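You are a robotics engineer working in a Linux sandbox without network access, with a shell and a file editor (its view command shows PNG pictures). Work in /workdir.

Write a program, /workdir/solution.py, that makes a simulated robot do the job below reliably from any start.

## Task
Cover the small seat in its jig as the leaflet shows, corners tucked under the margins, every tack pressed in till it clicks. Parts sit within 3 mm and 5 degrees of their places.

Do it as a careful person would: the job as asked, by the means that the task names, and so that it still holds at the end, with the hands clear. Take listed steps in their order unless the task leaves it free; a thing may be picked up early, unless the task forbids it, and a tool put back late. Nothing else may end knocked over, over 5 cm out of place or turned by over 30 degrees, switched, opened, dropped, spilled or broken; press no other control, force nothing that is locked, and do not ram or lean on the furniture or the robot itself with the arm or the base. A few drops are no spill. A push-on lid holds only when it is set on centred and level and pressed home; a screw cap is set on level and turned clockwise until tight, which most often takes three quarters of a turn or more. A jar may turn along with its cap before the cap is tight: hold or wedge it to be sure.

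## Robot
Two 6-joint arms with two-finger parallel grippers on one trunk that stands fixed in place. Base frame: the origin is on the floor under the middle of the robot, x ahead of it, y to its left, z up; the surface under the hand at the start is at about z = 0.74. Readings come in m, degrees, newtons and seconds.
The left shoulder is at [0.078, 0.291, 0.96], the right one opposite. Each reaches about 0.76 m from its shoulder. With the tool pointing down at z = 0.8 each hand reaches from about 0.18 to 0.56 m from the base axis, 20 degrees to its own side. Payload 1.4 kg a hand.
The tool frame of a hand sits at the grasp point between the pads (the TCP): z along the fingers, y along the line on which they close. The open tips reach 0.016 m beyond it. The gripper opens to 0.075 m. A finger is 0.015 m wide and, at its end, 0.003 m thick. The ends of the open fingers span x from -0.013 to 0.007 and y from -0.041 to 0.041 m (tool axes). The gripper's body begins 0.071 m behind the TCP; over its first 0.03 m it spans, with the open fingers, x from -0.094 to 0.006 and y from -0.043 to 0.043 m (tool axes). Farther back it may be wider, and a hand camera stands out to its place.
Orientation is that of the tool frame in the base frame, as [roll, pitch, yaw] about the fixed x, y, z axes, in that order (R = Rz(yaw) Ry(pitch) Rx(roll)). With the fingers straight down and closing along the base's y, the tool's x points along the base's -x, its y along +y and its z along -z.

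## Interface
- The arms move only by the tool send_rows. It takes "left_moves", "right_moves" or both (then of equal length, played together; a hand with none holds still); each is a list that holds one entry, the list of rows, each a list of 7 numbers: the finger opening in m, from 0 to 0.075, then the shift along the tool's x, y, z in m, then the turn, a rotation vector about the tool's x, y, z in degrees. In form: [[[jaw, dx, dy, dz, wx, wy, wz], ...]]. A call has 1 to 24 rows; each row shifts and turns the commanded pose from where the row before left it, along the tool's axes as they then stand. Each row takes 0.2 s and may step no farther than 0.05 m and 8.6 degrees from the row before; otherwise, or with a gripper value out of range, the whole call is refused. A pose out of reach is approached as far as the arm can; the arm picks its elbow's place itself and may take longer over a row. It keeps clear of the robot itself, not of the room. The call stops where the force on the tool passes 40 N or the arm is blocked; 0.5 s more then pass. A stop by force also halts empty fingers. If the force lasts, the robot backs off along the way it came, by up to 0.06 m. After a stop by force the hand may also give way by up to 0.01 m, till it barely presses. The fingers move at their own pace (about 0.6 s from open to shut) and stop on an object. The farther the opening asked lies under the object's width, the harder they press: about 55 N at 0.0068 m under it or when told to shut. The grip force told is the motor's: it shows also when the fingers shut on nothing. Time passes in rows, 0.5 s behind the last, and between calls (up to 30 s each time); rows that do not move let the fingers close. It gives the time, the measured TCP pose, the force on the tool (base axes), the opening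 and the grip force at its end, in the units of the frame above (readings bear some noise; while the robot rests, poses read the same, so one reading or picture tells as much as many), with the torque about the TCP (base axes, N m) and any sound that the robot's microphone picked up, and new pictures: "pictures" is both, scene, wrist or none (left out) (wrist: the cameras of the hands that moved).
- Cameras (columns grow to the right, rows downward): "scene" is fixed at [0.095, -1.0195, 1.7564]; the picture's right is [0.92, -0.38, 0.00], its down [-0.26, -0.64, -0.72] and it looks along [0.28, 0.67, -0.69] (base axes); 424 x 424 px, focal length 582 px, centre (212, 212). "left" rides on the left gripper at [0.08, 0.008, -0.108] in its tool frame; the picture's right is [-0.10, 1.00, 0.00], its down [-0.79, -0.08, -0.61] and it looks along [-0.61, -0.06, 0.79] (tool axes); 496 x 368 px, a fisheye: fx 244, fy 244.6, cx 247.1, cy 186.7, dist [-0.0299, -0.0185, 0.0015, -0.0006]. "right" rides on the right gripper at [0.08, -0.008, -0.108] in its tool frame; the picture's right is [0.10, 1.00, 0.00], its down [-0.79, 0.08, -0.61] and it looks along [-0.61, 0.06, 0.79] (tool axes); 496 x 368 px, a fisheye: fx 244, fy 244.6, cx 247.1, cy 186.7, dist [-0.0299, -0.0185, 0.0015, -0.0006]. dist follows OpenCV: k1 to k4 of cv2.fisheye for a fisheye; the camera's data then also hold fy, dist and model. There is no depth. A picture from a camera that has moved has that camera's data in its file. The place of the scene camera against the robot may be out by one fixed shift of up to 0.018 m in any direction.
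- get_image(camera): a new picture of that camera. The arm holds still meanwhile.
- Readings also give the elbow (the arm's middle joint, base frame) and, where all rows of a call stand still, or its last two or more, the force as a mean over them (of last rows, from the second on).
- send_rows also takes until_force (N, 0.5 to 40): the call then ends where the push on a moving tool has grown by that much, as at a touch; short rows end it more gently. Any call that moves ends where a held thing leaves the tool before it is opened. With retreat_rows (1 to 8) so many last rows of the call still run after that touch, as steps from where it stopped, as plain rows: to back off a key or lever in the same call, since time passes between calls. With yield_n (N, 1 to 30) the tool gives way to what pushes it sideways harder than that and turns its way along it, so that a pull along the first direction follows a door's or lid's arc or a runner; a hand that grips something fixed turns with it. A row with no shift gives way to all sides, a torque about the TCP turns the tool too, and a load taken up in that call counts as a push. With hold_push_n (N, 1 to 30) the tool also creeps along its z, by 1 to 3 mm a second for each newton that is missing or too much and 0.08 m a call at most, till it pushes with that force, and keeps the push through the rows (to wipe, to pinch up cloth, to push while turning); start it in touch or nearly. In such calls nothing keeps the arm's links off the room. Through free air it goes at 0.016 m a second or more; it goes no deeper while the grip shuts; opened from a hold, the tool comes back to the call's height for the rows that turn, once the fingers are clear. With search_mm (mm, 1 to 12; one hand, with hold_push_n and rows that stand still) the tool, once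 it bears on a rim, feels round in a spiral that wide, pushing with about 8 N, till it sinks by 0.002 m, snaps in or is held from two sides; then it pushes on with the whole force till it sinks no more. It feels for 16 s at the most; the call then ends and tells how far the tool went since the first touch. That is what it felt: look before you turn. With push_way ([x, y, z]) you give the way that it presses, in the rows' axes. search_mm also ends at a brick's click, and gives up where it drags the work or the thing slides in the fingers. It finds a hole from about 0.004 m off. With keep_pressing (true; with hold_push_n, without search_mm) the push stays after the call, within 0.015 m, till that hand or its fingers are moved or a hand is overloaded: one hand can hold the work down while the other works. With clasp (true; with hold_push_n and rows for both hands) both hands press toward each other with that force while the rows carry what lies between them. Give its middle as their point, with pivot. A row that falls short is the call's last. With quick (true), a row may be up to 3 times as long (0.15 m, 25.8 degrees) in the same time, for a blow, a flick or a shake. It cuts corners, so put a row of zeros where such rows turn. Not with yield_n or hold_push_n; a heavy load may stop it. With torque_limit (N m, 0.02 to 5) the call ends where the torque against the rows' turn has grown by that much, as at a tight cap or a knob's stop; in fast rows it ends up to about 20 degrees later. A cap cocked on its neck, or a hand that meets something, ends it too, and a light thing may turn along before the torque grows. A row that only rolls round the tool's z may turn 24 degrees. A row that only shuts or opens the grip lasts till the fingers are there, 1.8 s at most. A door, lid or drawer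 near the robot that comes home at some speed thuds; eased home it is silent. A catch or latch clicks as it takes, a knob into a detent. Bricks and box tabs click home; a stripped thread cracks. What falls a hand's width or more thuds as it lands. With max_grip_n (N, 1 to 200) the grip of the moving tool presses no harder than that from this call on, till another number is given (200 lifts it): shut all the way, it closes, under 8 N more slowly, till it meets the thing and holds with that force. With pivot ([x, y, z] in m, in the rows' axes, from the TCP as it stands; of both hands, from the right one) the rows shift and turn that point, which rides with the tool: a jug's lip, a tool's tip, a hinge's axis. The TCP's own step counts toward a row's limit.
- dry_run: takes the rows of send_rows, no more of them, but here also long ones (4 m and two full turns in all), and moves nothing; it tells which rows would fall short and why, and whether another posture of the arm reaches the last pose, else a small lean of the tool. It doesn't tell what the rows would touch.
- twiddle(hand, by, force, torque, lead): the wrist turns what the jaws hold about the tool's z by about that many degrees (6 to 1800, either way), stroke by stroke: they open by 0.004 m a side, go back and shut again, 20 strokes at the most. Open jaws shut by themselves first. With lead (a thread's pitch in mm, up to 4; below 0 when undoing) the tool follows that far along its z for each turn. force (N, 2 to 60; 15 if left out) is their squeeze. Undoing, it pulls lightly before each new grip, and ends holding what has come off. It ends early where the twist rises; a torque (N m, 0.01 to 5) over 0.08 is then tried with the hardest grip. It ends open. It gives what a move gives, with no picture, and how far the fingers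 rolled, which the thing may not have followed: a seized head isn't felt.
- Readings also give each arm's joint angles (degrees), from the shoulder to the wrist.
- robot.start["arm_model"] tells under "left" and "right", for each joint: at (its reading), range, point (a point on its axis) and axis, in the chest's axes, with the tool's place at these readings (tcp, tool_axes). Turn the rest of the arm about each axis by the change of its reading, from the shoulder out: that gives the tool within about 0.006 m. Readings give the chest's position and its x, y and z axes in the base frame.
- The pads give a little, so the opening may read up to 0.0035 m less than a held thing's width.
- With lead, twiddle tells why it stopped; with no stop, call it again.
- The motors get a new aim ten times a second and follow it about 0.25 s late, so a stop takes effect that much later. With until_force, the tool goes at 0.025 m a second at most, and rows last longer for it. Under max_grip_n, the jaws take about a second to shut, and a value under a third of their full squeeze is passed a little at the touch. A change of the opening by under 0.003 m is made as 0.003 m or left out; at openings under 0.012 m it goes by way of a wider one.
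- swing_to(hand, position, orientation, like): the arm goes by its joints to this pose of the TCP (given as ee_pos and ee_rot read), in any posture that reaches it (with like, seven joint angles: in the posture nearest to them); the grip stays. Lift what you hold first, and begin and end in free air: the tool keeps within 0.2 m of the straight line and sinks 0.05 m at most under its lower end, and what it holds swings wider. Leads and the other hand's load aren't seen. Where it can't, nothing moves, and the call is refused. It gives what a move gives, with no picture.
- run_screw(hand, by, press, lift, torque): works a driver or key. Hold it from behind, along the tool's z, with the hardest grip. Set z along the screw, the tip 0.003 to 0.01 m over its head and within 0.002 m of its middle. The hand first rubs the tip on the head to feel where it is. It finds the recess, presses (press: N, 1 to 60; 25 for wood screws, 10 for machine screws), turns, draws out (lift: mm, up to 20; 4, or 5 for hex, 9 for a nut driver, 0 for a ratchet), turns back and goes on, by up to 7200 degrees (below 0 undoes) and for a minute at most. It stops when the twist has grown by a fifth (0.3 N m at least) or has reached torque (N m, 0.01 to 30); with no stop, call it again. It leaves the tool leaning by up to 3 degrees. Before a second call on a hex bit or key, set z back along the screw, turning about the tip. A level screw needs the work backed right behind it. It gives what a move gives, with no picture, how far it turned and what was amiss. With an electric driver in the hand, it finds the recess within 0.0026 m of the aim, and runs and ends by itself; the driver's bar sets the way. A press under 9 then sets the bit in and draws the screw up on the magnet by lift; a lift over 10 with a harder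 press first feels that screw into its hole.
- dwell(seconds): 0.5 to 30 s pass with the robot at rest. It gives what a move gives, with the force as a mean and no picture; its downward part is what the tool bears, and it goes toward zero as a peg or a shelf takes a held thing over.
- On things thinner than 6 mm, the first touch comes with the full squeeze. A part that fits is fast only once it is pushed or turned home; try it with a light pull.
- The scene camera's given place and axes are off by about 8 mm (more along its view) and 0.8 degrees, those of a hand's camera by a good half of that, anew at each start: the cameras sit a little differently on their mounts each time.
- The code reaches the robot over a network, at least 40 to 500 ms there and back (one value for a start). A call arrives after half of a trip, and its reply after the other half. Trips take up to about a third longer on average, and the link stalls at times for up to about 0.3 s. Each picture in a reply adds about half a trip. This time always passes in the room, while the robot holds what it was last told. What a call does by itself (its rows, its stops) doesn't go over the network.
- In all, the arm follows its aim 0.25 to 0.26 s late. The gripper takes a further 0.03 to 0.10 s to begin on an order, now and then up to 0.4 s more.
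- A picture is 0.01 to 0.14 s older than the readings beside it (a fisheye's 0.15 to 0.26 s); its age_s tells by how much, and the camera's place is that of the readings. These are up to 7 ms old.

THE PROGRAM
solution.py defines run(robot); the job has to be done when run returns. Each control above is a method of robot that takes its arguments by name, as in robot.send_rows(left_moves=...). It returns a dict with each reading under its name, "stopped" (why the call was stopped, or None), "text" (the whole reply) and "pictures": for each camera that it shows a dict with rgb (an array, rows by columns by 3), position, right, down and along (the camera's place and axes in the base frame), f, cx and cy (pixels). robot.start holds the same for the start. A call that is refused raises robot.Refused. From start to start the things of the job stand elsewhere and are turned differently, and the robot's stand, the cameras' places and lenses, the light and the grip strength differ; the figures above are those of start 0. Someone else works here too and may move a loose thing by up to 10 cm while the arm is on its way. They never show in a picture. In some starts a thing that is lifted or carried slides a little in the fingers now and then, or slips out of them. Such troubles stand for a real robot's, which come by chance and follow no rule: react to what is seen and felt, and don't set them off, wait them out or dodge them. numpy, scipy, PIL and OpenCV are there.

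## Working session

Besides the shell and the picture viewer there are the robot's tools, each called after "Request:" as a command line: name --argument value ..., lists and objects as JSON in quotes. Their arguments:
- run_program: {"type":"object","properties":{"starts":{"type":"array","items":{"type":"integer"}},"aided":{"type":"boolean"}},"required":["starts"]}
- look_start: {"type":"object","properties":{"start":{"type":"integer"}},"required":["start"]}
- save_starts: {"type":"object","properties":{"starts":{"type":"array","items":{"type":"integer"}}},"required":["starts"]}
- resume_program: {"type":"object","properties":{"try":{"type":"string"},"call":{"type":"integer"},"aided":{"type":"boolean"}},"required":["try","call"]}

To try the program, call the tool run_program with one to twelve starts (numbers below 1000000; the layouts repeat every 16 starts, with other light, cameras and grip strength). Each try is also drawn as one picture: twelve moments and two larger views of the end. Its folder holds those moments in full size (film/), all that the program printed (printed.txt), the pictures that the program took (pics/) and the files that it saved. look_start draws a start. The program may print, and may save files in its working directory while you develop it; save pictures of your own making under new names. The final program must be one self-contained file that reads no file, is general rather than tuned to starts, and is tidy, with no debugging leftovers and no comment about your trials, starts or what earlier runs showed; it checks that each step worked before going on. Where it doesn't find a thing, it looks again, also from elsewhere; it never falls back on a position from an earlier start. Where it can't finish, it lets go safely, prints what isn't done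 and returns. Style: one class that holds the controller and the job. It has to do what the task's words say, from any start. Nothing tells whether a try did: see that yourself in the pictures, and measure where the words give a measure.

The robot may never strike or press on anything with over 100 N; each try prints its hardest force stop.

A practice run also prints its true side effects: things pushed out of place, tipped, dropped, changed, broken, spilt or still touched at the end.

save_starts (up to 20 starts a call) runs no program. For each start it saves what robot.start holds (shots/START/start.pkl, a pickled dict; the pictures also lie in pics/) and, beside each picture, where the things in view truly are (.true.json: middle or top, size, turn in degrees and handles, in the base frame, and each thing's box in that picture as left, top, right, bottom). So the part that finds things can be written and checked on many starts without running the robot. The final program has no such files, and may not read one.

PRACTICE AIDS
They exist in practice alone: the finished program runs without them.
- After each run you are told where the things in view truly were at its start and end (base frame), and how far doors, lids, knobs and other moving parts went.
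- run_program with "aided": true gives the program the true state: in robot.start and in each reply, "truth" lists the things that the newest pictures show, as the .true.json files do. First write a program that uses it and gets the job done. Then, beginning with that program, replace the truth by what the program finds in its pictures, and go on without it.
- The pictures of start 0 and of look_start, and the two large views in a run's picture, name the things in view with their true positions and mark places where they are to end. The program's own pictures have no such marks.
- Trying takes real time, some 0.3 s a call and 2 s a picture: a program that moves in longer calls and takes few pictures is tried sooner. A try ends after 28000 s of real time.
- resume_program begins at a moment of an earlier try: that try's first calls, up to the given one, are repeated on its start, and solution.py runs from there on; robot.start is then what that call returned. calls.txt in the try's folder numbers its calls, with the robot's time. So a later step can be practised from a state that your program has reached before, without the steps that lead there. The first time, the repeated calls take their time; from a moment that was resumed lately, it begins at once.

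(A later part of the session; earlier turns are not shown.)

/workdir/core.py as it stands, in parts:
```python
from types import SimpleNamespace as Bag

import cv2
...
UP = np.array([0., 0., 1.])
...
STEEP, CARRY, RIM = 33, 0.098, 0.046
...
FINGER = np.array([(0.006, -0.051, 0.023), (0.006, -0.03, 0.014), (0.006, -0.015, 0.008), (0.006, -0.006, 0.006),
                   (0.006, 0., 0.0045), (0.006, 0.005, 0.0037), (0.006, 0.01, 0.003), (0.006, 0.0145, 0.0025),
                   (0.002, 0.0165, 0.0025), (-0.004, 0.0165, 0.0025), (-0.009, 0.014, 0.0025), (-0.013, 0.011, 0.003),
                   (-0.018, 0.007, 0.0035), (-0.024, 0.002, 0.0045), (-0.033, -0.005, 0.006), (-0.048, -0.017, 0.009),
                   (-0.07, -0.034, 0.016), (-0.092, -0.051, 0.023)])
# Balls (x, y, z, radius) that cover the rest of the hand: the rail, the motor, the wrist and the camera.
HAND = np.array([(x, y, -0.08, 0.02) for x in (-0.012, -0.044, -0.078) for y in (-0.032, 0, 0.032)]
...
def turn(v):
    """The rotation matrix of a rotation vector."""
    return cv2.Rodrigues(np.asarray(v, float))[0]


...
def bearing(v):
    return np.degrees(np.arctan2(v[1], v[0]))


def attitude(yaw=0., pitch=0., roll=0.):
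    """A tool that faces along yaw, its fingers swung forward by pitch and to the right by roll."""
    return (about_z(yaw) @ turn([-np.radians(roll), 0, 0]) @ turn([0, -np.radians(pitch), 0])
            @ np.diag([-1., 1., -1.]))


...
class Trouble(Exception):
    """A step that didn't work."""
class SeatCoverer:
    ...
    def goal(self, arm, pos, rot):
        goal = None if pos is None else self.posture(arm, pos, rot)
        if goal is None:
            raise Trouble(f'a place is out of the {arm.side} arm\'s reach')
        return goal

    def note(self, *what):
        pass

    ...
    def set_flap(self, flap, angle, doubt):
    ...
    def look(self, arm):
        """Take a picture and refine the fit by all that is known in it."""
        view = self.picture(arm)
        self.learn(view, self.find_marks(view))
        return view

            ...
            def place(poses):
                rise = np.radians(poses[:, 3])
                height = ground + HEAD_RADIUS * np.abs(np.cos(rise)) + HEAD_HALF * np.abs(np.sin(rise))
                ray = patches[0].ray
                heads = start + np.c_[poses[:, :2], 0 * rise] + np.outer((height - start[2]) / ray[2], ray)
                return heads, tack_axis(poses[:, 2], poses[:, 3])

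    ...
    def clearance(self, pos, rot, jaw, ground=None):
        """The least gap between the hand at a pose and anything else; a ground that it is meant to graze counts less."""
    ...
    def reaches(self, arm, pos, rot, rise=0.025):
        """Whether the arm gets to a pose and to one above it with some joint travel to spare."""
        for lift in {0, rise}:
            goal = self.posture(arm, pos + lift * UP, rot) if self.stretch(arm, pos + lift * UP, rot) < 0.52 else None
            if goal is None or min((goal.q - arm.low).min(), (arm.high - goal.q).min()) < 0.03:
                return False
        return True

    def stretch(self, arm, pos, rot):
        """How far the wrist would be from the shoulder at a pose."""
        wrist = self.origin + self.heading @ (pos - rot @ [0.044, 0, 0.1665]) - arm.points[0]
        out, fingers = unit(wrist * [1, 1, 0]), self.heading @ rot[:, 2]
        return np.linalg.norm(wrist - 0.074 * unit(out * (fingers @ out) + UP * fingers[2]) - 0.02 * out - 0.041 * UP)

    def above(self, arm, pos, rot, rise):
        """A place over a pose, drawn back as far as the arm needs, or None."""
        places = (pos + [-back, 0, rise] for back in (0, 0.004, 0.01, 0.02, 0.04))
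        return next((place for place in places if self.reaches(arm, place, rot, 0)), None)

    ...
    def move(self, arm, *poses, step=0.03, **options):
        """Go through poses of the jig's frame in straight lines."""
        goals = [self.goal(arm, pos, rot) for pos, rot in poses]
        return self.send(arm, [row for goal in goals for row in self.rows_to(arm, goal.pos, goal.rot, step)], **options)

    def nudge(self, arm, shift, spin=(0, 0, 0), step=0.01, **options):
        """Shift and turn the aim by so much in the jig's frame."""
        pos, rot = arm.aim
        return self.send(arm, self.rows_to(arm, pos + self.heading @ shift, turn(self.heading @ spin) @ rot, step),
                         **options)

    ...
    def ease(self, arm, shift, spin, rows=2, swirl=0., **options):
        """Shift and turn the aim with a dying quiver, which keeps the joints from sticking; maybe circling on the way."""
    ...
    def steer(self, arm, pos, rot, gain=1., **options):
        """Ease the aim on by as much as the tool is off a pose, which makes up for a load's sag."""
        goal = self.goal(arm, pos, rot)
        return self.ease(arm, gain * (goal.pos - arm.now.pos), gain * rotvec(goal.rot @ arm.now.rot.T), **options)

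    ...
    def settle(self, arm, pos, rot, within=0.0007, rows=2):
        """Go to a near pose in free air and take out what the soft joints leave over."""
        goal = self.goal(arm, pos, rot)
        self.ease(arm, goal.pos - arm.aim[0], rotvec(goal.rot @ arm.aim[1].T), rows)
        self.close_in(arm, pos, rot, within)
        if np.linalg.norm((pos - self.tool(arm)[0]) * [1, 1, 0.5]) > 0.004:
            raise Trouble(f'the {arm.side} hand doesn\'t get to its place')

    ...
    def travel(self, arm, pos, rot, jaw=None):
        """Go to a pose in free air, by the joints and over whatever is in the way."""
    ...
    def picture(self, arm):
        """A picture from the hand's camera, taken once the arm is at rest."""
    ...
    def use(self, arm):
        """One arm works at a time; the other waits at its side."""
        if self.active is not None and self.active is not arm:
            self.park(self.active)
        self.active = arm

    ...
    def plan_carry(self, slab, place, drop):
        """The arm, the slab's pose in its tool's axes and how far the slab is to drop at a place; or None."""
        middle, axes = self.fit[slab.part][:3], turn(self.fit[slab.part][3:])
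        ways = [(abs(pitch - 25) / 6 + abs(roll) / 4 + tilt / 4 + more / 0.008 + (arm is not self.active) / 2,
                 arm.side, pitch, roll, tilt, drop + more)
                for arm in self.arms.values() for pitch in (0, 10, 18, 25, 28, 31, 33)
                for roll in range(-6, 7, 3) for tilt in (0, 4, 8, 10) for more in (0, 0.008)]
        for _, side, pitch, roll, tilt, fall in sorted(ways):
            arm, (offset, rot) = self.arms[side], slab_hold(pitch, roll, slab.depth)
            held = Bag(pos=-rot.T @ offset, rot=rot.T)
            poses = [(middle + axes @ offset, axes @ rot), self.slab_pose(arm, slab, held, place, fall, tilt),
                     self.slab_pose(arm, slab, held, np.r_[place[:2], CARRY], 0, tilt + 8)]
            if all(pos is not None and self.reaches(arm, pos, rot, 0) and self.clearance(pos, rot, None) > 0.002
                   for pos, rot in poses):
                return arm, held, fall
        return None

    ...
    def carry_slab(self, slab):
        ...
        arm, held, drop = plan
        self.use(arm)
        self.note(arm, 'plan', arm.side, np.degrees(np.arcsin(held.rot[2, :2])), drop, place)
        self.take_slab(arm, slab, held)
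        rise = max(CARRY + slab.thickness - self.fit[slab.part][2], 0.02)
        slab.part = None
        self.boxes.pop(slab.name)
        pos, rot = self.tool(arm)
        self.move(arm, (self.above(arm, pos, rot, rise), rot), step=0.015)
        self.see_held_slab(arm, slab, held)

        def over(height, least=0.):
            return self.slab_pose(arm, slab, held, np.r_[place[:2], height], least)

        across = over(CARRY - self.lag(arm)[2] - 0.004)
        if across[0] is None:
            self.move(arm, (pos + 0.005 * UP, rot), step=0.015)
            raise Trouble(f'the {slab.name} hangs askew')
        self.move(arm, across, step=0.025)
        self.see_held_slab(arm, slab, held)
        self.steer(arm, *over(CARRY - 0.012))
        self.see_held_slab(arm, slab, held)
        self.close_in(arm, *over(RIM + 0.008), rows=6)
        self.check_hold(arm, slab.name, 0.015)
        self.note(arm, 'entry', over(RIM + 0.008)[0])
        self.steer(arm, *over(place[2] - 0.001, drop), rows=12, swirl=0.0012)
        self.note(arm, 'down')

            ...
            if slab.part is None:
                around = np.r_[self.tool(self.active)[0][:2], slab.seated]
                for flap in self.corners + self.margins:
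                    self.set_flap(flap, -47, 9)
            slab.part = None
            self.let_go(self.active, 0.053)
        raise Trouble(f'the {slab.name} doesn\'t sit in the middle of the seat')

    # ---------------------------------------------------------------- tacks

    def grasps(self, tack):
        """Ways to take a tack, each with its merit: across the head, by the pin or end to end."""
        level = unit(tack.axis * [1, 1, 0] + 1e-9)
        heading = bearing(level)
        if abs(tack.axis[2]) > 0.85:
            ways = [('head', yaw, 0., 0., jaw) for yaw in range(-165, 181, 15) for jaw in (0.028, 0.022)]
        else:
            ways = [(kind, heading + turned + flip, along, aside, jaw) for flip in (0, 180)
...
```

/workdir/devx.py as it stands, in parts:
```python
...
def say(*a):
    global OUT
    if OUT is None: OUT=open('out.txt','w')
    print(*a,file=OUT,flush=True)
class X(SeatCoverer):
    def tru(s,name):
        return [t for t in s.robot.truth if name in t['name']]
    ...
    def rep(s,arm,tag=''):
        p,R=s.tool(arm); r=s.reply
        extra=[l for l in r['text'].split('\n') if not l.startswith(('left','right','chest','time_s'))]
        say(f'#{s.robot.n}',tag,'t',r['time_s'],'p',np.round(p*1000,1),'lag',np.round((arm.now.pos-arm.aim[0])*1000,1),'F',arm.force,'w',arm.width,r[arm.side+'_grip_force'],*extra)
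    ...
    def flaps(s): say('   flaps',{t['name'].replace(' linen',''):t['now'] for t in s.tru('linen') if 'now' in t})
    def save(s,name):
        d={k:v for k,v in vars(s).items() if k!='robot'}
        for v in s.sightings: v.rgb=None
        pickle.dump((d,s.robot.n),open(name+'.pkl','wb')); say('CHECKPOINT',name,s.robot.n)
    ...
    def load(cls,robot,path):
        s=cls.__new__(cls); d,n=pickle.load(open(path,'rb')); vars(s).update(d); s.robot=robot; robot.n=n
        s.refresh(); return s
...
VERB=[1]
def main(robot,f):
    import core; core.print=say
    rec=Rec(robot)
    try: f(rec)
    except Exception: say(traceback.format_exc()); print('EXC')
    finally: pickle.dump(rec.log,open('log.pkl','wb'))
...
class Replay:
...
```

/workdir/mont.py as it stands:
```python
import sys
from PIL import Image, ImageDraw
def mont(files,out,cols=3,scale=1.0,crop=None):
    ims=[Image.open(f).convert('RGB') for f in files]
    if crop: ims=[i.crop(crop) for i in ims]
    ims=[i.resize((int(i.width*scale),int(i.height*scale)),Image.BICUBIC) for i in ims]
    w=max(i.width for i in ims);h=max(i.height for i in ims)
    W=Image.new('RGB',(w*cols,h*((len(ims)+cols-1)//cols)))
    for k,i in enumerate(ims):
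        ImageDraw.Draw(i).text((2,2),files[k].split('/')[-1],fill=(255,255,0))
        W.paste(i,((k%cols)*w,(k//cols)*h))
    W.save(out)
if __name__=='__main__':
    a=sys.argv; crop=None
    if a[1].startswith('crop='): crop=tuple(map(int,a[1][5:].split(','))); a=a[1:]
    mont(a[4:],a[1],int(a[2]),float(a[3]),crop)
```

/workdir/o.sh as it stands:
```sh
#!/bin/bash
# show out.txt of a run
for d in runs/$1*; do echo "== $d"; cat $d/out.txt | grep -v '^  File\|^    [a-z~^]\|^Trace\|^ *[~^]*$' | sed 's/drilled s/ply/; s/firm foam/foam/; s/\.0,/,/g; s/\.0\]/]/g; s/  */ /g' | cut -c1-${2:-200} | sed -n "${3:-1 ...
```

```bash
cd /workdir; ./o.sh 022 170 1,50 | grep -v '^#[0-9]* held\|CHECK' | cut -c1-170
```

```text
== runs/022_start14
 look left 5 5 jump [-0.7 -0.4 1.1]
 look right 5 5 jump [-2.7 -8.1 4.1]
#46 found [ 0.0251 0.3054 0.0379 0.0001 -0. -0.0012] t 97.1 p [-29.6 39.1 142.7] lag [ 0. -1. 2.4] F [-0.7846 -1.0121 -0.1 ] w 0.0751 0.1
 truth [('foam', [25, 305, 23], -90, 0), ('ply', [25, -305, 13], -90, 0)] {}
#46 plan left [25. 0.] 0.016 [0. 0. 0.004] t 97.1 p [-29.6 39.1 142.7] lag [ 0. -1. 2.4] F [-0.7846 -1.0121 -0.1 ] w 0.0751 0.1
 truth [('foam', [23, 305, 108], -90, 1), ('ply', [25, -305, 13], -90, 0)] {}
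 truth [('foam', [-3, -1, 114], -90, 0), ('ply', [25, -305, 13], -90, 0)] {}
 truth [('foam', [-1, -1, 99], -90, 0), ('ply', [25, -305, 13], -90, 0)] {}
#58 entry [-0.0047 0.0004 0.086 ] t 125.7 p [-4.2 0.4 87.5] lag [-0.5 1.3 -1. ] F [ 1.2822 -1.8127 -0.2 ] w 0.0304 11.9
#59 down t 130.2 p [-4.4 0.6 50.4] lag [-1.2 0.3 -1.6] F [ 0.4039 0.396 -0.9 ] w 0.0304 11.5
 truth [('foam', [-1, 0, 33], -90, 0), ('ply', [25, -305, 13], -90, 0)] {}
#64 found [-0.0006 0.001 0.0332 0.0009 0. 0.0063] t 137.0 p [-12. -5.4 120.8] lag [-0.8 -1.3 2.6] F [-0.7921 0.8079 -0.5 ] w 0.0751 0.1
 truth [('foam', [-1, 0, 19], -90, 0), ('ply', [25, -305, 13], -90, 0)] {}
#64 found [ 0.0252 -0.3051 0.017 -0.0004 0.0009 0.0001] t 137.0 p [-12. -5.4 120.8] lag [-0.8 -1.3 2.6] F [-0.7921 0.8079 -0.5 ] w 0.0751 0.1
 truth [('foam', [-1, 0, 19], -90, 0), ('ply', [25, -305, 13], -90, 0)] {}
#66 plan right [25. 0.] 0.0 [0. 0. 0.034] t 143.7 p [-205.1 -517.5 248.3] lag [-0.9 -1.4 0.3] F [0.8029 0.2921 0.4 ] w 0.0751 0.0
 truth [('foam', [-1, 0, 19], -90, 0), ('ply', [16, -306, 91], -90, 2)] {}
 truth [('foam', [-1, 0, 19], -90, 0), ('ply', [-7, -3, 101], -90, 1)] {}
 truth [('foam', [-1, 0, 19], -90, 0), ('ply', [-1, -1, 89], -90, 0)] {}
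#80 entry [-0.0051 -0.0002 0.0681] t 176.5 p [-5.1 -0.3 65.9] lag [ -6.6 -4.1 -10.5] F [ 1.2197 1.9881 -2.1 ] w 0.0281 29.0
#81 down t 181.1 p [-1.9 2.7 56.3] lag [-3.2 -1.3 -1.3] F [-0.9108 -1.0911 -0.5 ] w 0.0281 29.1
 truth [('foam', [1, 2, 19], -90, 0), ('ply', [3, 3, 47], -90, 3)] {}
#89 found [ 0.0017 0.0026 0.0512 0.0365 -0.042 0.0026] t 199.3 p [ -8.6 -0.8 130.7] lag [-0.5 0.5 3.3] F [-0.997 0.3099 -0.2 ] w 0.0751 0.0
 truth [('foam', [1, 2, 19], -90, 0), ('ply', [3, 3, 47], -90, 4)] {}
#89 plan left [25. 0.] 0.0 [0. 0. 0.034] t 199.3 p [ -8.6 -0.8 130.7] lag [-0.5 0.5 3.3] F [-0.997 0.3099 -0.2 ] w 0.0751 0.0
 truth [('foam', [0, 2, 19], -90, 0), ('ply', [-5, 6, 83], -90, 3)] {}
 truth [('foam', [0, 2, 19], -90, 0), ('ply', [-7, 4, 100], -91, 2)] {}
 truth [('foam', [0, 2, 19], -90, 0), ('ply', [0, 4, 91], -90, 1)] {}
#105 entry [-0.007 0.0029 0.0762] t 231.5 p [-7.2 3.2 76.6] lag [-6.4 4.5 -7.8] F [ 3.0811 -1.9305 -3. ] w 0.0236 28.7
#106 down t 236.0 p [-5.4 2.5 56.6] lag [-5.2 3.5 -6.3] F [-0.7069 -0.6931 -2. ] w 0.0236 28.6
 truth [('foam', [1, 2, 19], -90, 0), ('ply', [1, 1, 39], -90, 0)] {}
#111 found [-0.0001 0.0005 0.043 -0.0005 0.0024 -0.0033] t 242.6 p [-12.9 -5.2 129.4] lag [ 0.1 -1.2 1.7] F [-1.6009 -0.0842 -0.8 ] w 0.0751 0.0
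 truth [('foam', [1, 2, 19], -90, 0), ('ply', [1, 1, 38], -90, 0)] {}
== runs/022_start3
 look right 5 5 jump [-2.8 -0.6 4.6]
 look left 5 5 jump [0.3 0.3 4.6]
#45 found [0.0251 0.3052 0.0378 0.0001 0. 0.0009] t 93.1 p [-30.3 41. 141. ] lag [-0.3 1.4 0.6] F [0.6966 0.3078 0.7 ] w 0.075 0.0
 truth [('foam', [25, 305, 23], -90, 0), ('ply', [25, -305, 13], -90, 0)] {}
#45 plan left [33. 0.] 0.016 [0. 0. 0.004] t 93.1 p [-30.3 41. 141. ] lag [-0.3 1.4 0.6] F [0.6966 0.3078 0.7 ] w 0.075 0.0
 truth [('foam', [23, 307, 106], -90, 2), ('ply', [25, -305, 13], -90, 0)] {}
 truth [('foam', [-6, 3, 139], -90, 19), ('ply', [25, -305, 13], -90, 0)] {}
 truth [('foam', [-6, -1, 124], -90, 16), ('ply', [25, -305, 13], -90, 0)] {}
#58 entry [-0.0107 0. 0.106 ] t 120.5 p [-11.1 -0.5 105.4] lag [-3. 1.5 -5.9] F [-1.6024 2.3984 -0.4 ] w 0.0307 7.5
#59 down t 125.0 p [-8.6 -0.2 57.1] lag [-2.1 1.3 -0.9] F [ 0.6003 -0.2994 0.6 ] w 0.0301 8.4
 truth [('foam', [0, 0, 40], -90, 13), ('ply', [25, -305, 13], -90, 0)] {}
#66 found [-0.0028 0.0004 0.0523 -0.001 -0.2443 0.0038] t 141.3 p [-12.5 7. 120.1] lag [1.3 1.8 2.4] F [0.2999 0.1003 0.1 ] w 0.075 0.1
 truth [('foam', [0, 0, 38], -90, 12), ('ply', [25, -305, 13], -90, 0)] {}
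#66 plan right [25. 0.] 0.016 [0. 0. 0.004] t 141.3 p [-12.5 7. 120.1] lag [1.3 1.8 2.4] F [0.2999 0.1003 0.1 ] w 0.075 0.1
the fingers don't get hold of the foam; looking again
#75 found [0.0012 0.0016 0.0331 0.0002 0. 0.0031] t 161.9 p [ -8.8 9.6 139.2] lag [-0.4 1.3 2. ] F [-1.1989 -1.1012 -1. ] w 0.0747 0.1
 truth [('foam', [1, 2, 19], -90, 0), ('ply', [25, -305, 13], -90, 0)] {}
#75 found [ 0.0251 -0.3051 0.017 -0.001 0.002 -0.0004] t 161.9 p [ -8.8 9.6 139.2] lag [-0.4 1.3 2. ] F [-1.1989 -1.1012 -1. ] w 0.0747 0.1
 truth [('foam', [1, 2, 19], -90, 0), ('ply', [25, -305, 13], -90, 0)] {}
#75 plan right [25. 0.] 0.0 [0. 0. 0.034] t 161.9 p [ -8.8 9.6 139.2] lag [-0.4 1.3 2. ] F [-1.1989 -1.1012 -1. ] w 0.0747 0.1
 truth [('foam', [1, 2, 19], -90, 0), ('ply', [19, -303, 89], -90, 1)] {}
 truth [('foam', [1, 2, 19], -90, 0), ('ply', [-6, -2, 102], -89, 0)] {}
 truth [('foam', [1, 2, 19], -90, 0), ('ply', [0, 0, 89], -90, 0)] {}
#90 entry [-0.0049 -0.0002 0.0692] t 196.7 p [-6.6 -0.6 67.5] lag [ -6.8 -2.5 -10.2] F [-0.2994 -0.6003 -1.3 ] w 0.0273 33.7
#91 down t 201.2 p [-3.5 2.2 53.3] lag [-5.5 0.5 -5. ] F [-0.0009 0.9 -0.1 ] w 0.0264 33.8
 truth [('foam', [2, 2, 19], -90, 0), ('ply', [2, 2, 41], -90, 2)] {'front margin': -38.6}
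#96 found [ 0.0017 0.0015 0.0428 -0.0005 0.0036 0.0012] t 207.1 p [ -7.4 7.6 128.8] lag [ 1.3 -0.1 1.3] F [-1.6983 -1.7017 0. ] w 0.075 0.1
 truth [('foam', [2, 2, 19], -90, 0), ('ply', [2, 2, 38], -90, 0)] {'front margin': -38.6}
== runs/022_start4
 look right 5 5 jump [-2.3 2. 9.7]
 look left 5 5 jump [10.2 4.8 1.2]
#44 found [0.0247 0.3053 0.0379 0.0001 0. 0.0013] t 99.2 p [-30.1 40.1 142.1] lag [-0.4 0.3 2.6] F [-1.5987 1.8177 0.4 ] w 0.0751 0.0
 truth [('foam', [25, 305, 23], -90, 0), ('ply', [25, -305, 13], -90, 0)] {}
#44 plan left [25. 0.] 0.002 [0.007 0.272 0.008] t 99.2 p [-30.1 40.1 142.1] lag [-0.4 0.3 2.6] F [-1.5987 1.8177 0.4 ] w 0.0751 0.0
 truth [('foam', [21, 306, 106], -90, 1), ('ply', [25, -305, 13], -90, 0)] {}
 truth [('foam', [5, 272, 110], -90, 1), ('ply', [25, -305, 13], -90, 0)] {}
 truth [('foam', [9, 271, 102], -89, 0), ('ply', [25, -305, 13], -90, 0)] {}
#57 entry [0.0039 0.2725 0.0856] t 128.5 p [ 3.7 272. 86.8] lag [-3.3 0.5 -2.8] F [ 0.0108 0.3999 -0.3 ] w 0.0303 11.9
#58 down t 133.1 p [ 4.7 272.7 40.3] lag [-2.2 1.2 -3.1] F [-0.3836 0.6106 -0.9 ] w 0.0303 11.2
 truth [('foam', [9, 271, 23], -90, 0), ('ply', [25, -305, 13], -90, 0)] {}
#63 found [0.0092 0.2718 0.0366 0.0001 0. 0.0035] t 140.1 p [ -2.4 265.9 119.2] lag [-0.5 -1.2 1.6] F [-0.0702 1.1023 -1. ] w 0.0751 0.0
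 truth [('foam', [9, 271, 23], -90, 0), ('ply', [25, -305, 13], -90, 0)] {}
#64 plan right [31. 2.5712] 0.016 [0. 0. 0.004] t 145.7 p [-239.5 -325.2 248.4] lag [0.2 0.3 0.2] F [-0.3107 -0.3917 0.1 ] w 0.0751 0.0
 truth [('foam', [-19, 264, 112], -86, 5), ('ply', [25, -305, 13], -90, 0)] {}
 truth [('foam', [9, -3, 103], -87, 4), ('ply', [25, -305, 13], -90, 0)] {}
 truth [('foam', [3, 0, 102], -90, 1), ('ply', [25, -305, 13], -90, 0)] {}
#79 entry [-0.0042 0.0004 0.0894] t 183.6 p [-4. 0.4 88.6] lag [ 7.5 -2.9 -6.8] F [-0.0054 -0.1999 -0.5 ] w 0.0282 10.2
#80 down t 188.2 p [-5.4 0.2 54.1] lag [ 6.2 -3.1 -7. ] F [-1.7156 -0.5539 -1. ] w 0.0258 10.3
 truth [('foam', [2, 1, 31], -90, 8), ('ply', [25, -305, 13], -90, 0)] {'front margin': -36.2}
#85 found [ 0.0022 0.0017 0.0326 -0.0014 0. -0.007 ] t 195.8 p [ -6.3 6.9 123.4] lag [3.4 0.4 4.4] F [-0.8105 -0.3782 -1.9 ] w 0.0748 0.1
 truth [('foam', [2, 2, 19], -90, 0), ('ply', [25, -305, 13], -90, 0)] {'front margin': -36.2}
#85 found [ 0.0251 -0.305 0.0171 -0.0015 0.0012 0.0003] t 195.8 p [ -6.3 6.9 123.4] lag [3.4 0.4 4.4] F [-0.8105 -0.3782 -1.9 ] w 0.0748 0.1
 truth [('foam', [2, 2, 19], -90, 0), ('ply', [25, -305, 13], -90, 0)] {'front margin': -36.2}
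#85 plan right [25. 0.] 0.0 [0. 0. 0.034] t 195.8 p [ -6.3 6.9 123.4] lag [3.4 0.4 4.4] F [-0.8105 -0.3782 -1.9 ] w 0.0748 0.1
 truth [('foam', [2, 2, 19], -90, 0), ('ply', [20, -302, 90], -90, 1)] {}
 truth [('foam', [2, 2, 19], -90, 0), ('ply', [-2, 0, 104], -90, 0)] {'front margin': -36.2}
 truth [('foam', [2, 2, 19], -90, 0), ('ply', [-2, -1, 88], -90, 1)] {'front margin': -36.2}
#103 entry [-0.0051 -0.0001 0.0691] t 240.7 p [-5.1 -0.5 69.3] lag [-1.5 -0.8 -4.4] F [-0.0135 -0.4998 -1.4 ] w 0.0275 31.2
#104 down t 245.3 p [-4.3 1.2 49.7] lag [-0.5 0.1 -2.8] F [-3.3069 -0.2107 -1.7 ] w 0.0272 35.0
 truth [('foam', [1, 2, 19], -90, 0), ('ply', [0, 1, 39], -90, 1)] {'front margin': -53.0}
#109 found [ 0.0002 0.0007 0.0429 0.0006 -0. 0.0007] t 252.4 p [ -4.2 7.5 132.6] lag [3.9 0.4 4.3] F [-2.2046 -0.1405 -0.2 ] w 0.0751 0.0
 truth [('foam', [1, 2, 19], -90, 0), ('ply', [0, 1, 38], -90, 0)] {'front margin': -53.0}
```

```bash
cd /workdir; python3 - <<'E'
s=open('core.py').read()
s=s.replace("abs(pitch - 25) / 6 + abs(roll) / 4 + tilt / 4 + more","abs(pitch - 25) / 6 + abs(roll) / 5 + tilt / 3 + more")
s=s.replace("self.move(arm, (self.above(arm, pos, rot, rise), rot), step=0.015)\n        self.see","self.move(arm, *((self.above(arm, pos, rot, up), rot) for up in (0.02, rise)), step=0.015)\n        self.see")
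s=s.replace("""        self.steer(arm, *over(place[2] - 0.001, drop), rows=12, swirl=0.0012)
""","""        self.steer(arm, *over(place[2] - 0.001, drop), rows=12, swirl=0.0008)
        if not drop and not self.reply['stopped']:
            self.ease(arm, self.goal(arm, *over(place[2] - 0.001)).pos - arm.aim[0], np.zeros(3), rows=12, swirl=0.002)
""")
s=s.replace('''    # ---------------------------------------------------------------- tacks
''','''    # ---------------------------------------------------------------- the corners and the margins

    def plan_fold(self, flap, start):
        """The arm, the tool's axes and the way along which the shut fingers sweep a flap in and lay it flat."""
        ways = []
        for arm in self.arms.values():
            radial = self.radial(arm, flap.pivot)
            for turned, pitch, roll in product(range(-120, 121, 15), (-25, -12, 0, 12, 24, 34, 42, 48, 53), (0, 15, -15)):
                rot = attitude(radial + turned, pitch, roll)
                points = SHUT_FINGERS @ rot.T
                height, ahead = points[:, 2] - points[:, 2].min(), points @ flap.inward
                edge, higher = (np.where(height < limit, ahead, -1).argmax() for limit in (0.009, 0.025))
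                overhang = np.degrees(np.arctan((ahead[higher] - ahead[edge]) / 0.016))
                cost = overhang / 12 + abs(turned) / 90 + abs(roll) / 30 + abs(pitch - 12) / 60 + (arm is not self.active) / 2
                ways.append((cost, arm, rot, points[edge], points[height.argmin()]))
        sweep = [(0.047, start)] + [(0.0315, angle) for angle in np.linspace(start, 15, 5)]
        for _, arm, rot, edge, tip in sorted(ways, key=lambda way: way[0]):
            for along in (0,) if flap in self.corners else (0.03, -0.03, flap.half - 0.017, 0.017 - flap.half):
                hinge = flap.pivot + along * flap.axis
                way = [hinge + radius * turn(np.radians(angle) * flap.axis) @ UP - edge for radius, angle in sweep]
                way += [hinge + inward * flap.inward + up * UP - tip for inward, up in ((0.016, 0.013), (0.022, 0.))]
                way.insert(0, way[0] + 0.03 * UP)
                if (all(self.stretch(arm, pos, rot) < 0.506 for pos in way)
                        and all(self.clearance(pos + 0.002 * UP, rot, 0., RIM) > 0.0028 for pos in way)
                        and all(self.reaches(arm, way[k], rot, 0) for k in (0, 1, -1))):
                    return arm, rot, way
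        raise Trouble(f'neither hand can get at the {flap.name}')

    def fold(self, flap):
        """Sweep a flap in from outside and press it down on the ply."""
        start = -60 if flap.part is None else max(self.flap_angle(flap) - 8, -60)
        box = self.boxes.pop(flap.name, None)
        arm, rot, way = self.plan_fold(flap, min(start, -20))
        self.use(arm)
        self.note(arm, 'fold', flap.name, start, arm.side, np.round(way[1], 3), np.round(rot[:, 2], 2), np.round(rot[:, 0], 2))
        if box is not None:
            self.boxes[flap.name] = box
        self.travel(arm, way[0], rot, jaw=0.)
        self.settle(arm, way[1], rot, within=0.002, rows=4)
        self.move(arm, *((pos, rot) for pos in way[2:]), step=0.006)
        self.nudge(arm, -0.004 * UP, rest=1)
        self.note(arm, 'pressed', np.round(way[-1], 4))
        self.nudge(arm, 0.03 * UP)
        self.set_flap(flap, 92, 3)
        self.boxes.pop(flap.name)

    def flap_angle(self, flap):
        return np.degrees(self.fit[flap.part][3:] @ flap.axis)

    # ---------------------------------------------------------------- tacks
''')
s=s.replace("from types import SimpleNamespace as Bag\n","from itertools import product\nfrom types import SimpleNamespace as Bag\n")
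s=s.replace("# Balls (x, y, z, radius) that cover","""SHUT_FINGERS = np.vstack([np.linspace(a, b, 6)[:, [0, 2, 1]] * [1, side, 1] for a, b in zip(FINGER, FINGER[1:])
                          for side in (1, -1)])
# Balls (x, y, z, radius) that cover""")
s=s.replace("for along in (0,) if flap in self.corners else","for along in (0,) if not len(flap.eyelets) else")
open('core.py','w').write(s)
E
cat > t20.py <<'E'
from devx import *
import devx,core,time
devx.OUT=open('/dev/null','w')
for run in ('019_start1','022_start3','022_start4','022_start14'):
    rp=Replay(run); s=X.load(rp,f'runs/{run}/ply.pkl'); print(run,s.robot.n)
    for f in s.corners+s.margins:
        s.boxes.pop(f.name); t=time.time()
        try:
            arm,rot,way=s.plan_fold(f,-60); s.active=arm
            P=SHUT_FINGERS@rot.T; h=P[:,2]-P[:,2].min(); a=P@f.inward
            print('  ',f.name,None if f.part is None else round(s.flap_angle(f)),arm.side,rot[:,2].round(2),'yaw',round(bearing(-rot[:,0])),'over',round(np.degrees(np.arctan((a[h<.025].max()-a[h<.009].max())/.016))),way[1].round(3),round(time.time()-t,1))
        except Trouble as e: print(e,time.time()-t)
E
python3 t20.py
```

```text
019_start1 56
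   back left corner None left [ 0.69 -0.08 -0.72] yaw 22 over 35 [0.114 0.144 0.074] 0.2
   back right corner None right [ 0.67  0.2  -0.72] yaw -13 over 31 [ 0.115 -0.144  0.074] 0.2
   front left corner None right [ 0.6   0.06 -0.8 ] yaw 37 over 0 [-0.127  0.138  0.078] 0.1
   front right corner None right [ 0.65  0.47 -0.6 ] yaw 36 over 2 [-0.125 -0.15   0.072] 0.1
   back margin -40 right [ 0.79  0.13 -0.6 ] yaw 9 over 55 [ 0.141 -0.082  0.074] 0.4
   left margin -42 left [ 0.17 -0.28 -0.94] yaw -5 over 0 [-0.036  0.17   0.084] 0.1
   right margin -44 right [ 0.2   0.26 -0.94] yaw -2 over 0 [-0.031 -0.169  0.085] 0.1
   front margin -47 right [ 0.67  0.44 -0.6 ] yaw 34 over 3 [-0.152  0.023  0.074] 0.1
022_start3 96
   back left corner None left [ 0.55 -0.23 -0.8 ] yaw 9 over 24 [0.116 0.144 0.075] 0.2
   back right corner None right [ 0.38  0.28 -0.88] yaw 0 over 13 [ 0.117 -0.144  0.075] 0.1
   front left corner None right [ 0.47  0.07 -0.88] yaw 45 over 0 [-0.126  0.137  0.08 ] 0.1
   front right corner None right [ 0.7   0.29 -0.65] yaw -6 over 1 [-0.128 -0.145  0.074] 0.1
   back margin -42 right [ 0.53  0.17 -0.83] yaw 18 over 35 [ 0.141 -0.033  0.076] 0.2
   left margin -38 right [ 0.57 -0.18 -0.8 ] yaw 13 over 0 [-0.034  0.168  0.084] 0.1
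   right margin -33 right [ 0.18  0.27 -0.94] yaw 3 over 0 [-0.037 -0.169  0.084] 0.1
   front margin -36 right [ 0.72  0.35 -0.6 ] yaw 26 over 3 [-0.153  0.025  0.074] 0.1
022_start4 109
   back left corner None right [ 0.62  0.26 -0.74] yaw 23 over 43 [0.114 0.143 0.074] 0.2
   back right corner None right [ 0.45  0.13 -0.88] yaw -21 over 19 [ 0.115 -0.145  0.075] 0.1
   front left corner None right [ 0.47  0.01 -0.88] yaw 38 over 0 [-0.126  0.138  0.08 ] 0.1
   front right corner None right [ 0.47  0.01 -0.88] yaw -35 over 0 [-0.126 -0.139  0.08 ] 0.1
   back margin -40 right [ 0.55  0.12 -0.83] yaw 12 over 35 [ 0.141 -0.033  0.076] 0.2
   left margin -38 right [ 0.3  -0.13 -0.94] yaw 31 over 2 [-0.053  0.169  0.084] 0.1
   right margin -37 right [ 0.21  0.25 -0.94] yaw -3 over 0 [-0.032 -0.169  0.085] 0.1
   front margin -51 right [ 0.76  0.25 -0.6 ] yaw 18 over 3 [-0.153  0.027  0.074] 0.1
022_start14 111
   back left corner None left [ 0.3  -0.36 -0.88] yaw -13 over 8 [0.118 0.143 0.075] 0.1
   back right corner None right [ 0.29  0.16 -0.94] yaw -25 over 9 [ 0.116 -0.145  0.075] 0.1
   front left corner None right [ 0.6   0.03 -0.8 ] yaw 34 over 0 [-0.127  0.139  0.078] 0.1
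   front right corner None right [ 0.66  0.45 -0.6 ] yaw 34 over 3 [-0.126 -0.15   0.072] 0.1
   back margin -38 right [ 0.37  0.42 -0.83] yaw 48 over 32 [ 0.142 -0.079  0.076] 0.2
   left margin -38 left [ 0.18 -0.28 -0.94] yaw -4 over 0 [0.023 0.169 0.084] 0.1
   right margin -45 right [ 0.22  0.24 -0.94] yaw -7 over 0 [-0.032 -0.169  0.085] 0.1
   front margin -36 right [ 0.55  0.58 -0.6 ] yaw 47 over 4 [-0.15   0.02   0.074] 0.1
```

```bash
cd /workdir; python3 - <<'E'
s=open('core.py').read()
s=s.replace("cost = overhang / 12 + abs(turned)","cost = max(overhang, 8) / 12 + abs(turned)")
s=s.replace("def plan_fold(self, flap, start):","def plan_fold(self, flap):").replace("sweep = [(0.047, start)] + [(0.0315, angle) for angle in np.linspace(start, 15, 5)]","sweep = [(0.047, -60)] + [(0.0315, angle) for angle in range(-60, 16, 15)]")
s=s.replace("        start = -60 if flap.part is None else max(self.flap_angle(flap) - 8, -60)\n","").replace("self.plan_fold(flap, min(start, -20))","self.plan_fold(flap)").replace("flap.name, start, arm.side","flap.name, arm.side")
open('core.py','w').write(s)
E
cat > solution.py <<'E'
import sys; sys.path.insert(0,'/workdir')
from devx import *
def job(r):
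    s=X.load(r,'/workdir/runs/018_start1/ply.pkl'); VERB[0]=1
    for f in s.corners+s.margins: s.set_flap(f,-47,9)
    for f in s.corners+s.margins:
        s.fold(f)
        if f in s.margins[:1]: s.ply.covered=True
        s.look(s.active); s.flaps()
    s.save('folded')
def run(robot): main(robot,job)
E
sed -i 's/if f in s.margins\[:1\]/if f is s.margins[0]/' solution.py
```

```text
(no output)
```

Request:
resume_program --try "018_start1" --call 85 --aided true

```text
start 1: the program ran to its end; ended at 395 s after 53 calls; force stops 0; side effects: none; picture: runs/023_start1/film.png
truly, at the start (base frame, m): firm foam slab middle [0.585, 0.275, 0.775], turned -90.0 degrees; drilled seat ply middle [0.585, -0.335, 0.765], turned -90.0 degrees; press tack middle [0.398, 0.15, 0.76], turned 53.0 degrees; press tack middle [0.336, 0.083, 0.748], turned -107.0 degrees; press tack middle [0.372, 0.002, 0.76], turned 58.0 degrees; press tack middle [0.365, 0.331, 0.76], turned 5.0 degrees; press tack middle [0.419, 0.411, 0.76], turned -2.0 degrees; press tack middle [0.423, -0.077, 0.76], turned -34.0 degrees; press tack middle [0.341, -0.42, 0.748], turned 100.0 degrees; press tack middle [0.377, -0.367, 0.76], turned 12.0 degrees; press tack middle [0.428, -0.175, 0.76], turned -54.0 degrees; press tack middle [0.452, -0.334, 0.76], turned -99.0 degrees; front left linen corner middle [0.468, 0.087, 0.811], turned to -35.1 degrees (shut -60.0, open 93.0); front linen margin middle [0.454, -0.03, 0.812], turned to -35.1 degrees (shut -60.0, open 93.0); left linen margin middle [0.56, 0.101, 0.812], turned to -35.1 degrees (shut -60.0, open 93.0); front right linen corner middle [0.468, -0.147, 0.811], turned to -35.1 degrees (shut -60.0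, open 93.0)
truly, at the end (base frame, m): firm foam slab middle [0.56, -0.028, 0.771], turned -90.0 degrees; drilled seat ply middle [0.562, -0.028, 0.79], turned -90.0 degrees; press tack middle [0.398, 0.15, 0.76], turned 53.0 degrees; press tack middle [0.336, 0.083, 0.748], turned -107.0 degrees; press tack middle [0.372, 0.002, 0.76], turned 58.0 degrees; press tack middle [0.365, 0.331, 0.76], turned 5.0 degrees; press tack middle [0.419, 0.411, 0.76], turned 5.0 degrees; press tack middle [0.423, -0.077, 0.76], turned -34.0 degrees; press tack middle [0.428, -0.175, 0.76], turned -54.0 degrees; front linen margin middle [0.482, -0.029, 0.798], turned to 91.2 degrees (shut -60.0, open 93.0); front left linen corner middle [0.489, 0.069, 0.796], turned to 90.7 degrees (shut -60.0, open 93.0); covering jig middle [0.53, -0.03, 0.753], turned -90.0 degrees; sewn linen cover middle [0.561, -0.029, 0.774], turned -90.0 degrees; left linen margin middle [0.561, 0.076, 0.798], turned to 91.2 degrees (shut -60.0, open 93.0); front right linen corner middle [0.489, -0.126, 0.796], turned to 90.7 degrees (shut -60.0, open 93.0); right linen margin middle [0.561, -0.133, 0.798], turned to 91.2 degrees (shut -60.0, open 93.0)
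truly, parts that move: front left linen corner turns from -60 (shut) to 93 (open) degrees: -35.1 at the start, -36.4 to 90.7 on the way, 90.7 at the end; front linen margin turns from -60 (shut) to 93 (open) degrees: -35.1 at the start, -60 to 91.2 on the way, 91.2 at the end; left linen margin turns from -60 (shut) to 93 (open) degrees: -35.1 at the start, -36.5 to 91.2 on the way, 91.2 at the end; front right linen corner turns from -60 (shut) to 93 (open) degrees: -35.1 at the start, -44 to 90.7 on the way, 90.7 at the end; right linen margin turns from -60 (shut) to 93 (open) degrees: -35.1 at the start, -58.1 to 91.2 on the way, 91.2 at the end; back right linen corner turns from -60 (shut) to 93 (open) degrees: -35.1 at the start, -56.3 to 90.7 on the way, 90.7 at the end; back left linen corner turns from -60 (shut) to 93 (open) degrees: -35.1 at the start, -50.8 to 91.2 on the way, 90.7 at the end; back linen margin turns from -60 (shut) to 93 (open) degrees: -35.1 at the start, -60 to -35.1 on the way, -40.9 at the end
```

```bash
cd /workdir; ./o.sh 023 230
```

```text
== runs/023_start1
#86 fold back left corner left [0.117 0.143 0.074] [ 0.67 -0.07 -0.74] [-0.74 0.07 -0.67] t 244.2 p [-312.2 528.7 247.1] lag [0.5 1. 0.1] F [-0.0928 0.5014 -0.2 ] w 0.0528 0.0
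#90 pressed [0.064 0.0925 0.0588] t 257.9 p [65.7 96. 61.8] lag [1.8 3.6 7. ] F [ 4.0867 -0.9585 1.9 ] w 0.0 13.0
 look left 12 12 jump [ 0.8 -0.9 0.6]
 flaps {'back left corner': 90.7, 'left margin': -36.3, 'back margin': -60, 'front left corner': -36.3, 'front margin': -60, 'back right corner': -56.3}
#94 fold back right corner right [ 0.115 -0.144 0.074] [ 0.67 0.19 -0.72] [-0.74 0.17 -0.65] t 267.4 p [-325.8 -472.2 247. ] lag [1.3 0.2 0.1] F [ 0.9942 -0.4142 0.1 ] w 0.0749 0.0
#98 pressed [ 0.0642 -0.0959 0.0589] t 280.7 p [ 67.4 -95.7 61.6] lag [3.3 0.1 6.7] F [0.2014 0.0971 0.6 ] w 0.0 7.8
 look right 13 13 jump [ 0.6 -1.6 0.4]
 flaps {'back right corner': 90.7, 'right margin': -57.9, 'back margin': -60, 'back left corner': 90.7, 'front margin': -60, 'left margin': -36.4}
#100 fold front left corner right [-0.127 0.138 0.078] [ 0.6 0.06 -0.8 ] [-0.67 -0.51 -0.54] t 283.2 p [ 63.9 -97.8 82.4] lag [-0.6 -0.5 -2.9] F [-0.2985 0.1043 -0.7 ] w 0.0 8.5
#104 pressed [-0.0729 0.0944 0.0595] t 296.6 p [-73.2 97. 62.4] lag [0.4 1.9 6.9] F [-0.7956 0.3114 0. ] w 0.0 8.7
 look right 18 18 jump [-0.8 -0.1 0. ]
 flaps {'front left corner': 90.7, 'left margin': -36.4, 'front margin': -60, 'back left corner': 90.7, 'back margin': -60, 'back right corner': 90.7}
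#106 fold front right corner right [-0.125 -0.15 0.073] [ 0.6 0.44 -0.67] [-0.54 -0.39 -0.74] t 299.1 p [-74.5 94.2 81.3] lag [-0. -1. -4.2] F [-0.0857 1.0013 -1. ] w 0.0 8.1
#110 pressed [-0.0735 -0.1004 0.0582] t 314.0 p [ -71.3 -101.5 60.2] lag [ 2. -0.4 6. ] F [-0.5028 -0.1928 -0.1 ] w 0.0 8.1
 look right 7 7 jump [ 0.8 -1.3 0.6]
 flaps {'front right corner': 90.7, 'right margin': -58.1, 'front margin': -60, 'back right corner': 90.7, 'front left corner': 90.7}
#112 fold back margin right [ 0.141 -0.082 0.074] [ 0.79 0.13 -0.6 ] [-0.59 -0.1 -0.8 ] t 316.5 p [ -73.4 -102.9 83.3] lag [-0.7 -0.9 -1.4] F [ 0.1986 -0.1028 -1. ] w 0.0 8.4
#116 pressed [ 0.067 -0.0817 0.0595] t 331.2 p [ 69.8 -83.7 61.6] lag [ 2.4 -0.8 6.1] F [-0.6985 0.11 0.5 ] w 0.0 8.5
 look right 4 4 jump [ 0.4 -1.3 -0.2]
 flaps {'back right corner': 90.7, 'right margin': -58.1, 'back margin': -40.8, 'front right corner': 90.7, 'back left corner': 90.7, 'front margin': -60.0}
#119 fold left margin left [0.015 0.167 0.076] [ 0.55 -0.08 -0.83] [-0.82 0.11 -0.56] t 339.6 p [-313.3 526.8 246.3] lag [-0.7 -0.2 -0.5] F [ 0.6071 0.4914 -0.5 ] w 0.0 12.0
#123 pressed [0.0266 0.0974 0.0614] t 353.2 p [ 25.5 100.5 61.9] lag [-1.1 3.1 4.5] F [-2.3812 1.3341 1.1 ] w 0.0 12.5
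 look left 6 6 jump [-0.1 -0.2 0.1]
 flaps {'left margin': 91.2, 'back left corner': 90.7, 'front left corner': 90.7, 'back margin': -40.8, 'front margin': -60, 'back right corner': 90.7}
#126 fold right margin right [-0.045 -0.166 0.078] [ 0.21 0.01 -0.98] [-0.98 -0.02 -0.21] t 361.1 p [-326.4 -472.9 246.2] lag [ 0.6 -0.6 -0.6] F [-0.5057 -0.3928 0.4 ] w 0.0 8.3
#130 pressed [-0.0314 -0.102 0.0626] t 374.5 p [ -29.9 -103.3 64.2] lag [ 1.6 -1.3 5.7] F [-1.7084 -0.5757 1.9 ] w 0.0 8.8
 look right 6 6 jump [ 0.3 -0.4 -0.1]
 flaps {'right margin': 91.2, 'front right corner': 90.7, 'back right corner': 90.7, 'front margin': -60.0}
#132 fold front margin right [-0.152 0.024 0.075] [ 0.62 0.41 -0.67] [-0.56 -0.37 -0.74] t 377.1 p [ -31.8 -103.2 87.1] lag [-0.7 -0.9 -1.3] F [ 0.5999 -0.0086 0.4 ] w 0.0 7.9
#136 pressed [-0.0788 0.0242 0.0602] t 391.8 p [-78.1 26.5 62.1] lag [1.3 1.4 6. ] F [-0.8056 -0.3885 0.6 ] w 0.0 8.3
 look right 2 2 jump [-1.4 -0.6 -1.1]
 flaps {'front margin': 91.2, 'front left corner': 90.7, 'left margin': 91.2, 'front right corner': 90.7, 'right margin': 91.2, 'back left corner': 90.7}
CHECKPOINT folded 138
```

```bash
cd /workdir; cat > solution.py <<'E'
import sys; sys.path.insert(0,'/workdir')
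from devx import *
def job(r):
    s=X.load(r,'/workdir/runs/018_start1/ply.pkl'); VERB[0]=1
    for f in s.corners+s.margins: s.set_flap(f,-47,9)
    f=s.margins[0]; s.boxes.pop(f.name); s.boxes.pop(s.corners[1].name)
    arm,rot,way=s.plan_fold(f); s.use(arm)
    s.travel(arm,way[0],rot,jaw=0.); s.settle(arm,way[1],rot,within=0.002,rows=4)
    for p in way[2:]:
        s.move(arm,(p,rot),step=0.006); s.picture(arm); s.rep(arm,str((p*1000).round(1))); say(s.tru('back linen margin'))
def run(robot): main(robot,job)
E
```

```text
(no output)
```

Request:
resume_program --try "018_start1" --call 85 --aided true

```text
start 1: the program ran to its end; ended at 264 s after 18 calls; force stops 0; side effects: sp margin back is still touched; picture: runs/024_start1/film.png
truly, at the start (base frame, m): firm foam slab middle [0.585, 0.275, 0.775], turned -90.0 degrees; drilled seat ply middle [0.585, -0.335, 0.765], turned -90.0 degrees; press tack middle [0.398, 0.15, 0.76], turned 53.0 degrees; press tack middle [0.336, 0.083, 0.748], turned -107.0 degrees; press tack middle [0.372, 0.002, 0.76], turned 58.0 degrees; press tack middle [0.365, 0.331, 0.76], turned 5.0 degrees; press tack middle [0.419, 0.411, 0.76], turned -2.0 degrees; press tack middle [0.423, -0.077, 0.76], turned -34.0 degrees; press tack middle [0.341, -0.42, 0.748], turned 100.0 degrees; press tack middle [0.377, -0.367, 0.76], turned 12.0 degrees; press tack middle [0.428, -0.175, 0.76], turned -54.0 degrees; press tack middle [0.452, -0.334, 0.76], turned -99.0 degrees; front left linen corner middle [0.468, 0.087, 0.811], turned to -35.1 degrees (shut -60.0, open 93.0); front linen margin middle [0.454, -0.03, 0.812], turned to -35.1 degrees (shut -60.0, open 93.0); left linen margin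 middle [0.56, 0.101, 0.812], turned to -35.1 degrees (shut -60.0, open 93.0); front right linen corner middle [0.468, -0.147, 0.811], turned to -35.1 degrees (shut -60.0, open 93.0)
truly, at the end (base frame, m): firm foam slab middle [0.558, -0.029, 0.771], turned -90.0 degrees; drilled seat ply middle [0.56, -0.028, 0.791], turned -89.0 degrees; press tack middle [0.398, 0.15, 0.76], turned 53.0 degrees; press tack middle [0.336, 0.083, 0.748], turned -107.0 degrees; press tack middle [0.372, 0.002, 0.76], turned 58.0 degrees; press tack middle [0.365, 0.331, 0.76], turned 5.0 degrees; press tack middle [0.419, 0.411, 0.76], turned 5.0 degrees; press tack middle [0.423, -0.077, 0.76], turned -34.0 degrees; press tack middle [0.428, -0.175, 0.76], turned -54.0 degrees; back right linen corner middle [0.656, -0.149, 0.806], turned to -56.4 degrees (shut -60.0, open 93.0); back linen margin middle [0.639, -0.028, 0.797], turned to 93.0 degrees (shut -60.0, open 93.0); right linen margin middle [0.56, -0.165, 0.807], turned to -58.0 degrees (shut -60.0, open 93.0); sewn linen cover middle [0.56, -0.029, 0.774], turned -90.0 degrees; covering jig middle [0.53, -0.03, 0.753], turned -90.0 degrees; front linen margin middle [0.448, -0.03, 0.807], turned to -60.0 degrees (shut -60.0, open 93.0); back left linen corner middle [0.654, 0.092, 0.808], turned to -51.0 degrees (shut -60.0, open 93.0)
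truly, parts that move: front left linen corner turns from -60 (shut) to 93 (open) degrees: -35.1 at the start, -36.3 to -35.1 on the way, -36.3 at the end; front linen margin turns from -60 (shut) to 93 (open) degrees: -35.1 at the start, -60 to -35.1 on the way, -60 at the end; left linen margin turns from -60 (shut) to 93 (open) degrees: -35.1 at the start, -36.3 to -35.1 on the way, -36.3 at the end; front right linen corner turns from -60 (shut) to 93 (open) degrees: -35.1 at the start, -43.9 to -35.1 on the way, -43.9 at the end; right linen margin turns from -60 (shut) to 93 (open) degrees: -57.8 at the start, -58 to -57.8 on the way, -58 at the end; back right linen corner turns from -60 (shut) to 93 (open) degrees: -56.2 at the start, -56.4 to -56.2 on the way, -56.4 at the end; back linen margin turns from -60 (shut) to 93 (open) degrees: -60 at the start, -60 to 93 on the way, 93 at the end; back left linen corner turns from -60 (shut) to 93 (open) degrees: -50.8 at the start, -51 to -50.8 on the way, -51 at the end
```

```bash
cd /workdir; ./o.sh 024 230; python3 mont.py v/a.png 4 0.7 $(ls runs/024_start1/pics/*right*.png | tail -8)
```

```text
== runs/024_start1
#89 [128.1 -75.2 67.2] t 247.4 p [132.7 -76.8 71. ] lag [ 4.5 -1.2 3.8] F [2.2069 0.4685 0.1 ] w 0.0 6.0
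[{'name': 'back linen margin', 'centre': [0.67, -0.028, 0.808], 'moves': 'turns', 'axis': [0.01, -1, 0], 'pivot': [0.656, -0.028, 0.798], 'now': -53.4, 'shut_open': [-60, 93]}]
#91 [123.1 -75.2 73.7] t 249.6 p [128.8 -77.6 75.7] lag [ 5.5 -1.6 1.9] F [ 2.1926 -0.5314 0.1 ] w 0.0 6.8
[{'name': 'back linen margin', 'centre': [0.668, -0.028, 0.811], 'moves': 'turns', 'axis': [0.01, -1, 0], 'pivot': [0.656, -0.028, 0.798], 'now': -43.9, 'shut_open': [-60, 93]}]
#93 [116.6 -75.2 78.8] t 251.8 p [121.4 -77.6 81.2] lag [ 4.9 -2.4 2.4] F [1.8027 0.1743 0.4 ] w 0.0 6.0
[{'name': 'back linen margin', 'centre': [0.665, -0.028, 0.813], 'moves': 'turns', 'axis': [0.01, -1, 0], 'pivot': [0.656, -0.028, 0.798], 'now': -29.8, 'shut_open': [-60, 93]}]
#95 [109. -75.2 81.9] t 254.0 p [113.4 -77.8 84.4] lag [ 4.5 -2.6 2.5] F [ 0.8042 0.2885 -0.1 ] w 0.0 6.4
[{'name': 'back linen margin', 'centre': [0.661, -0.028, 0.815], 'moves': 'turns', 'axis': [0.01, -1, 0], 'pivot': [0.656, -0.028, 0.798], 'now': -15.9, 'shut_open': [-60, 93]}]
#97 [100.8 -75.2 83. ] t 256.1 p [105. -78.1 85.8] lag [ 4.2 -2.8 2.8] F [ 1.5784 -1.5227 0.5 ] w 0.0 6.7
[{'name': 'back linen margin', 'centre': [0.657, -0.028, 0.815], 'moves': 'turns', 'axis': [0.01, -1, 0], 'pivot': [0.656, -0.028, 0.798], 'now': -2.3, 'shut_open': [-60, 93]}]
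#99 [ 92.7 -75.2 81.9] t 258.4 p [ 96.9 -78.2 85. ] lag [ 4.4 -3. 3.1] F [ 0.2971 -0.2043 0.5 ] w 0.0 6.4
[{'name': 'back linen margin', 'centre': [0.653, -0.028, 0.815], 'moves': 'turns', 'axis': [0.01, -1, 0], 'pivot': [0.656, -0.028, 0.798], 'now': 11.2, 'shut_open': [-60, 93]}]
#101 [ 73.6 -78.6 73.3] t 261.0 p [ 74.5 -80.5 71.5] lag [ 0.8 -1.9 -1.8] F [ 1.5956 -0.3228 -0.3 ] w 0.0 6.4
[{'name': 'back linen margin', 'centre': [0.641, -0.028, 0.807], 'moves': 'turns', 'axis': [0.01, -1, 0], 'pivot': [0.656, -0.028, 0.798], 'now': 60.2, 'shut_open': [-60, 93]}]
#103 [ 67.6 -78.6 60.3] t 263.4 p [ 70. -80.1 62.3] lag [ 2.4 -1.5 1.9] F [ 0.9085 0.5871 -0.1 ] w 0.0 6.3
[{'name': 'back linen margin', 'centre': [0.639, -0.028, 0.797], 'moves': 'turns', 'axis': [0.01, -1, 0], 'pivot': [0.656, -0.028, 0.798], 'now': 93, 'shut_open': [-60, 93]}]
```

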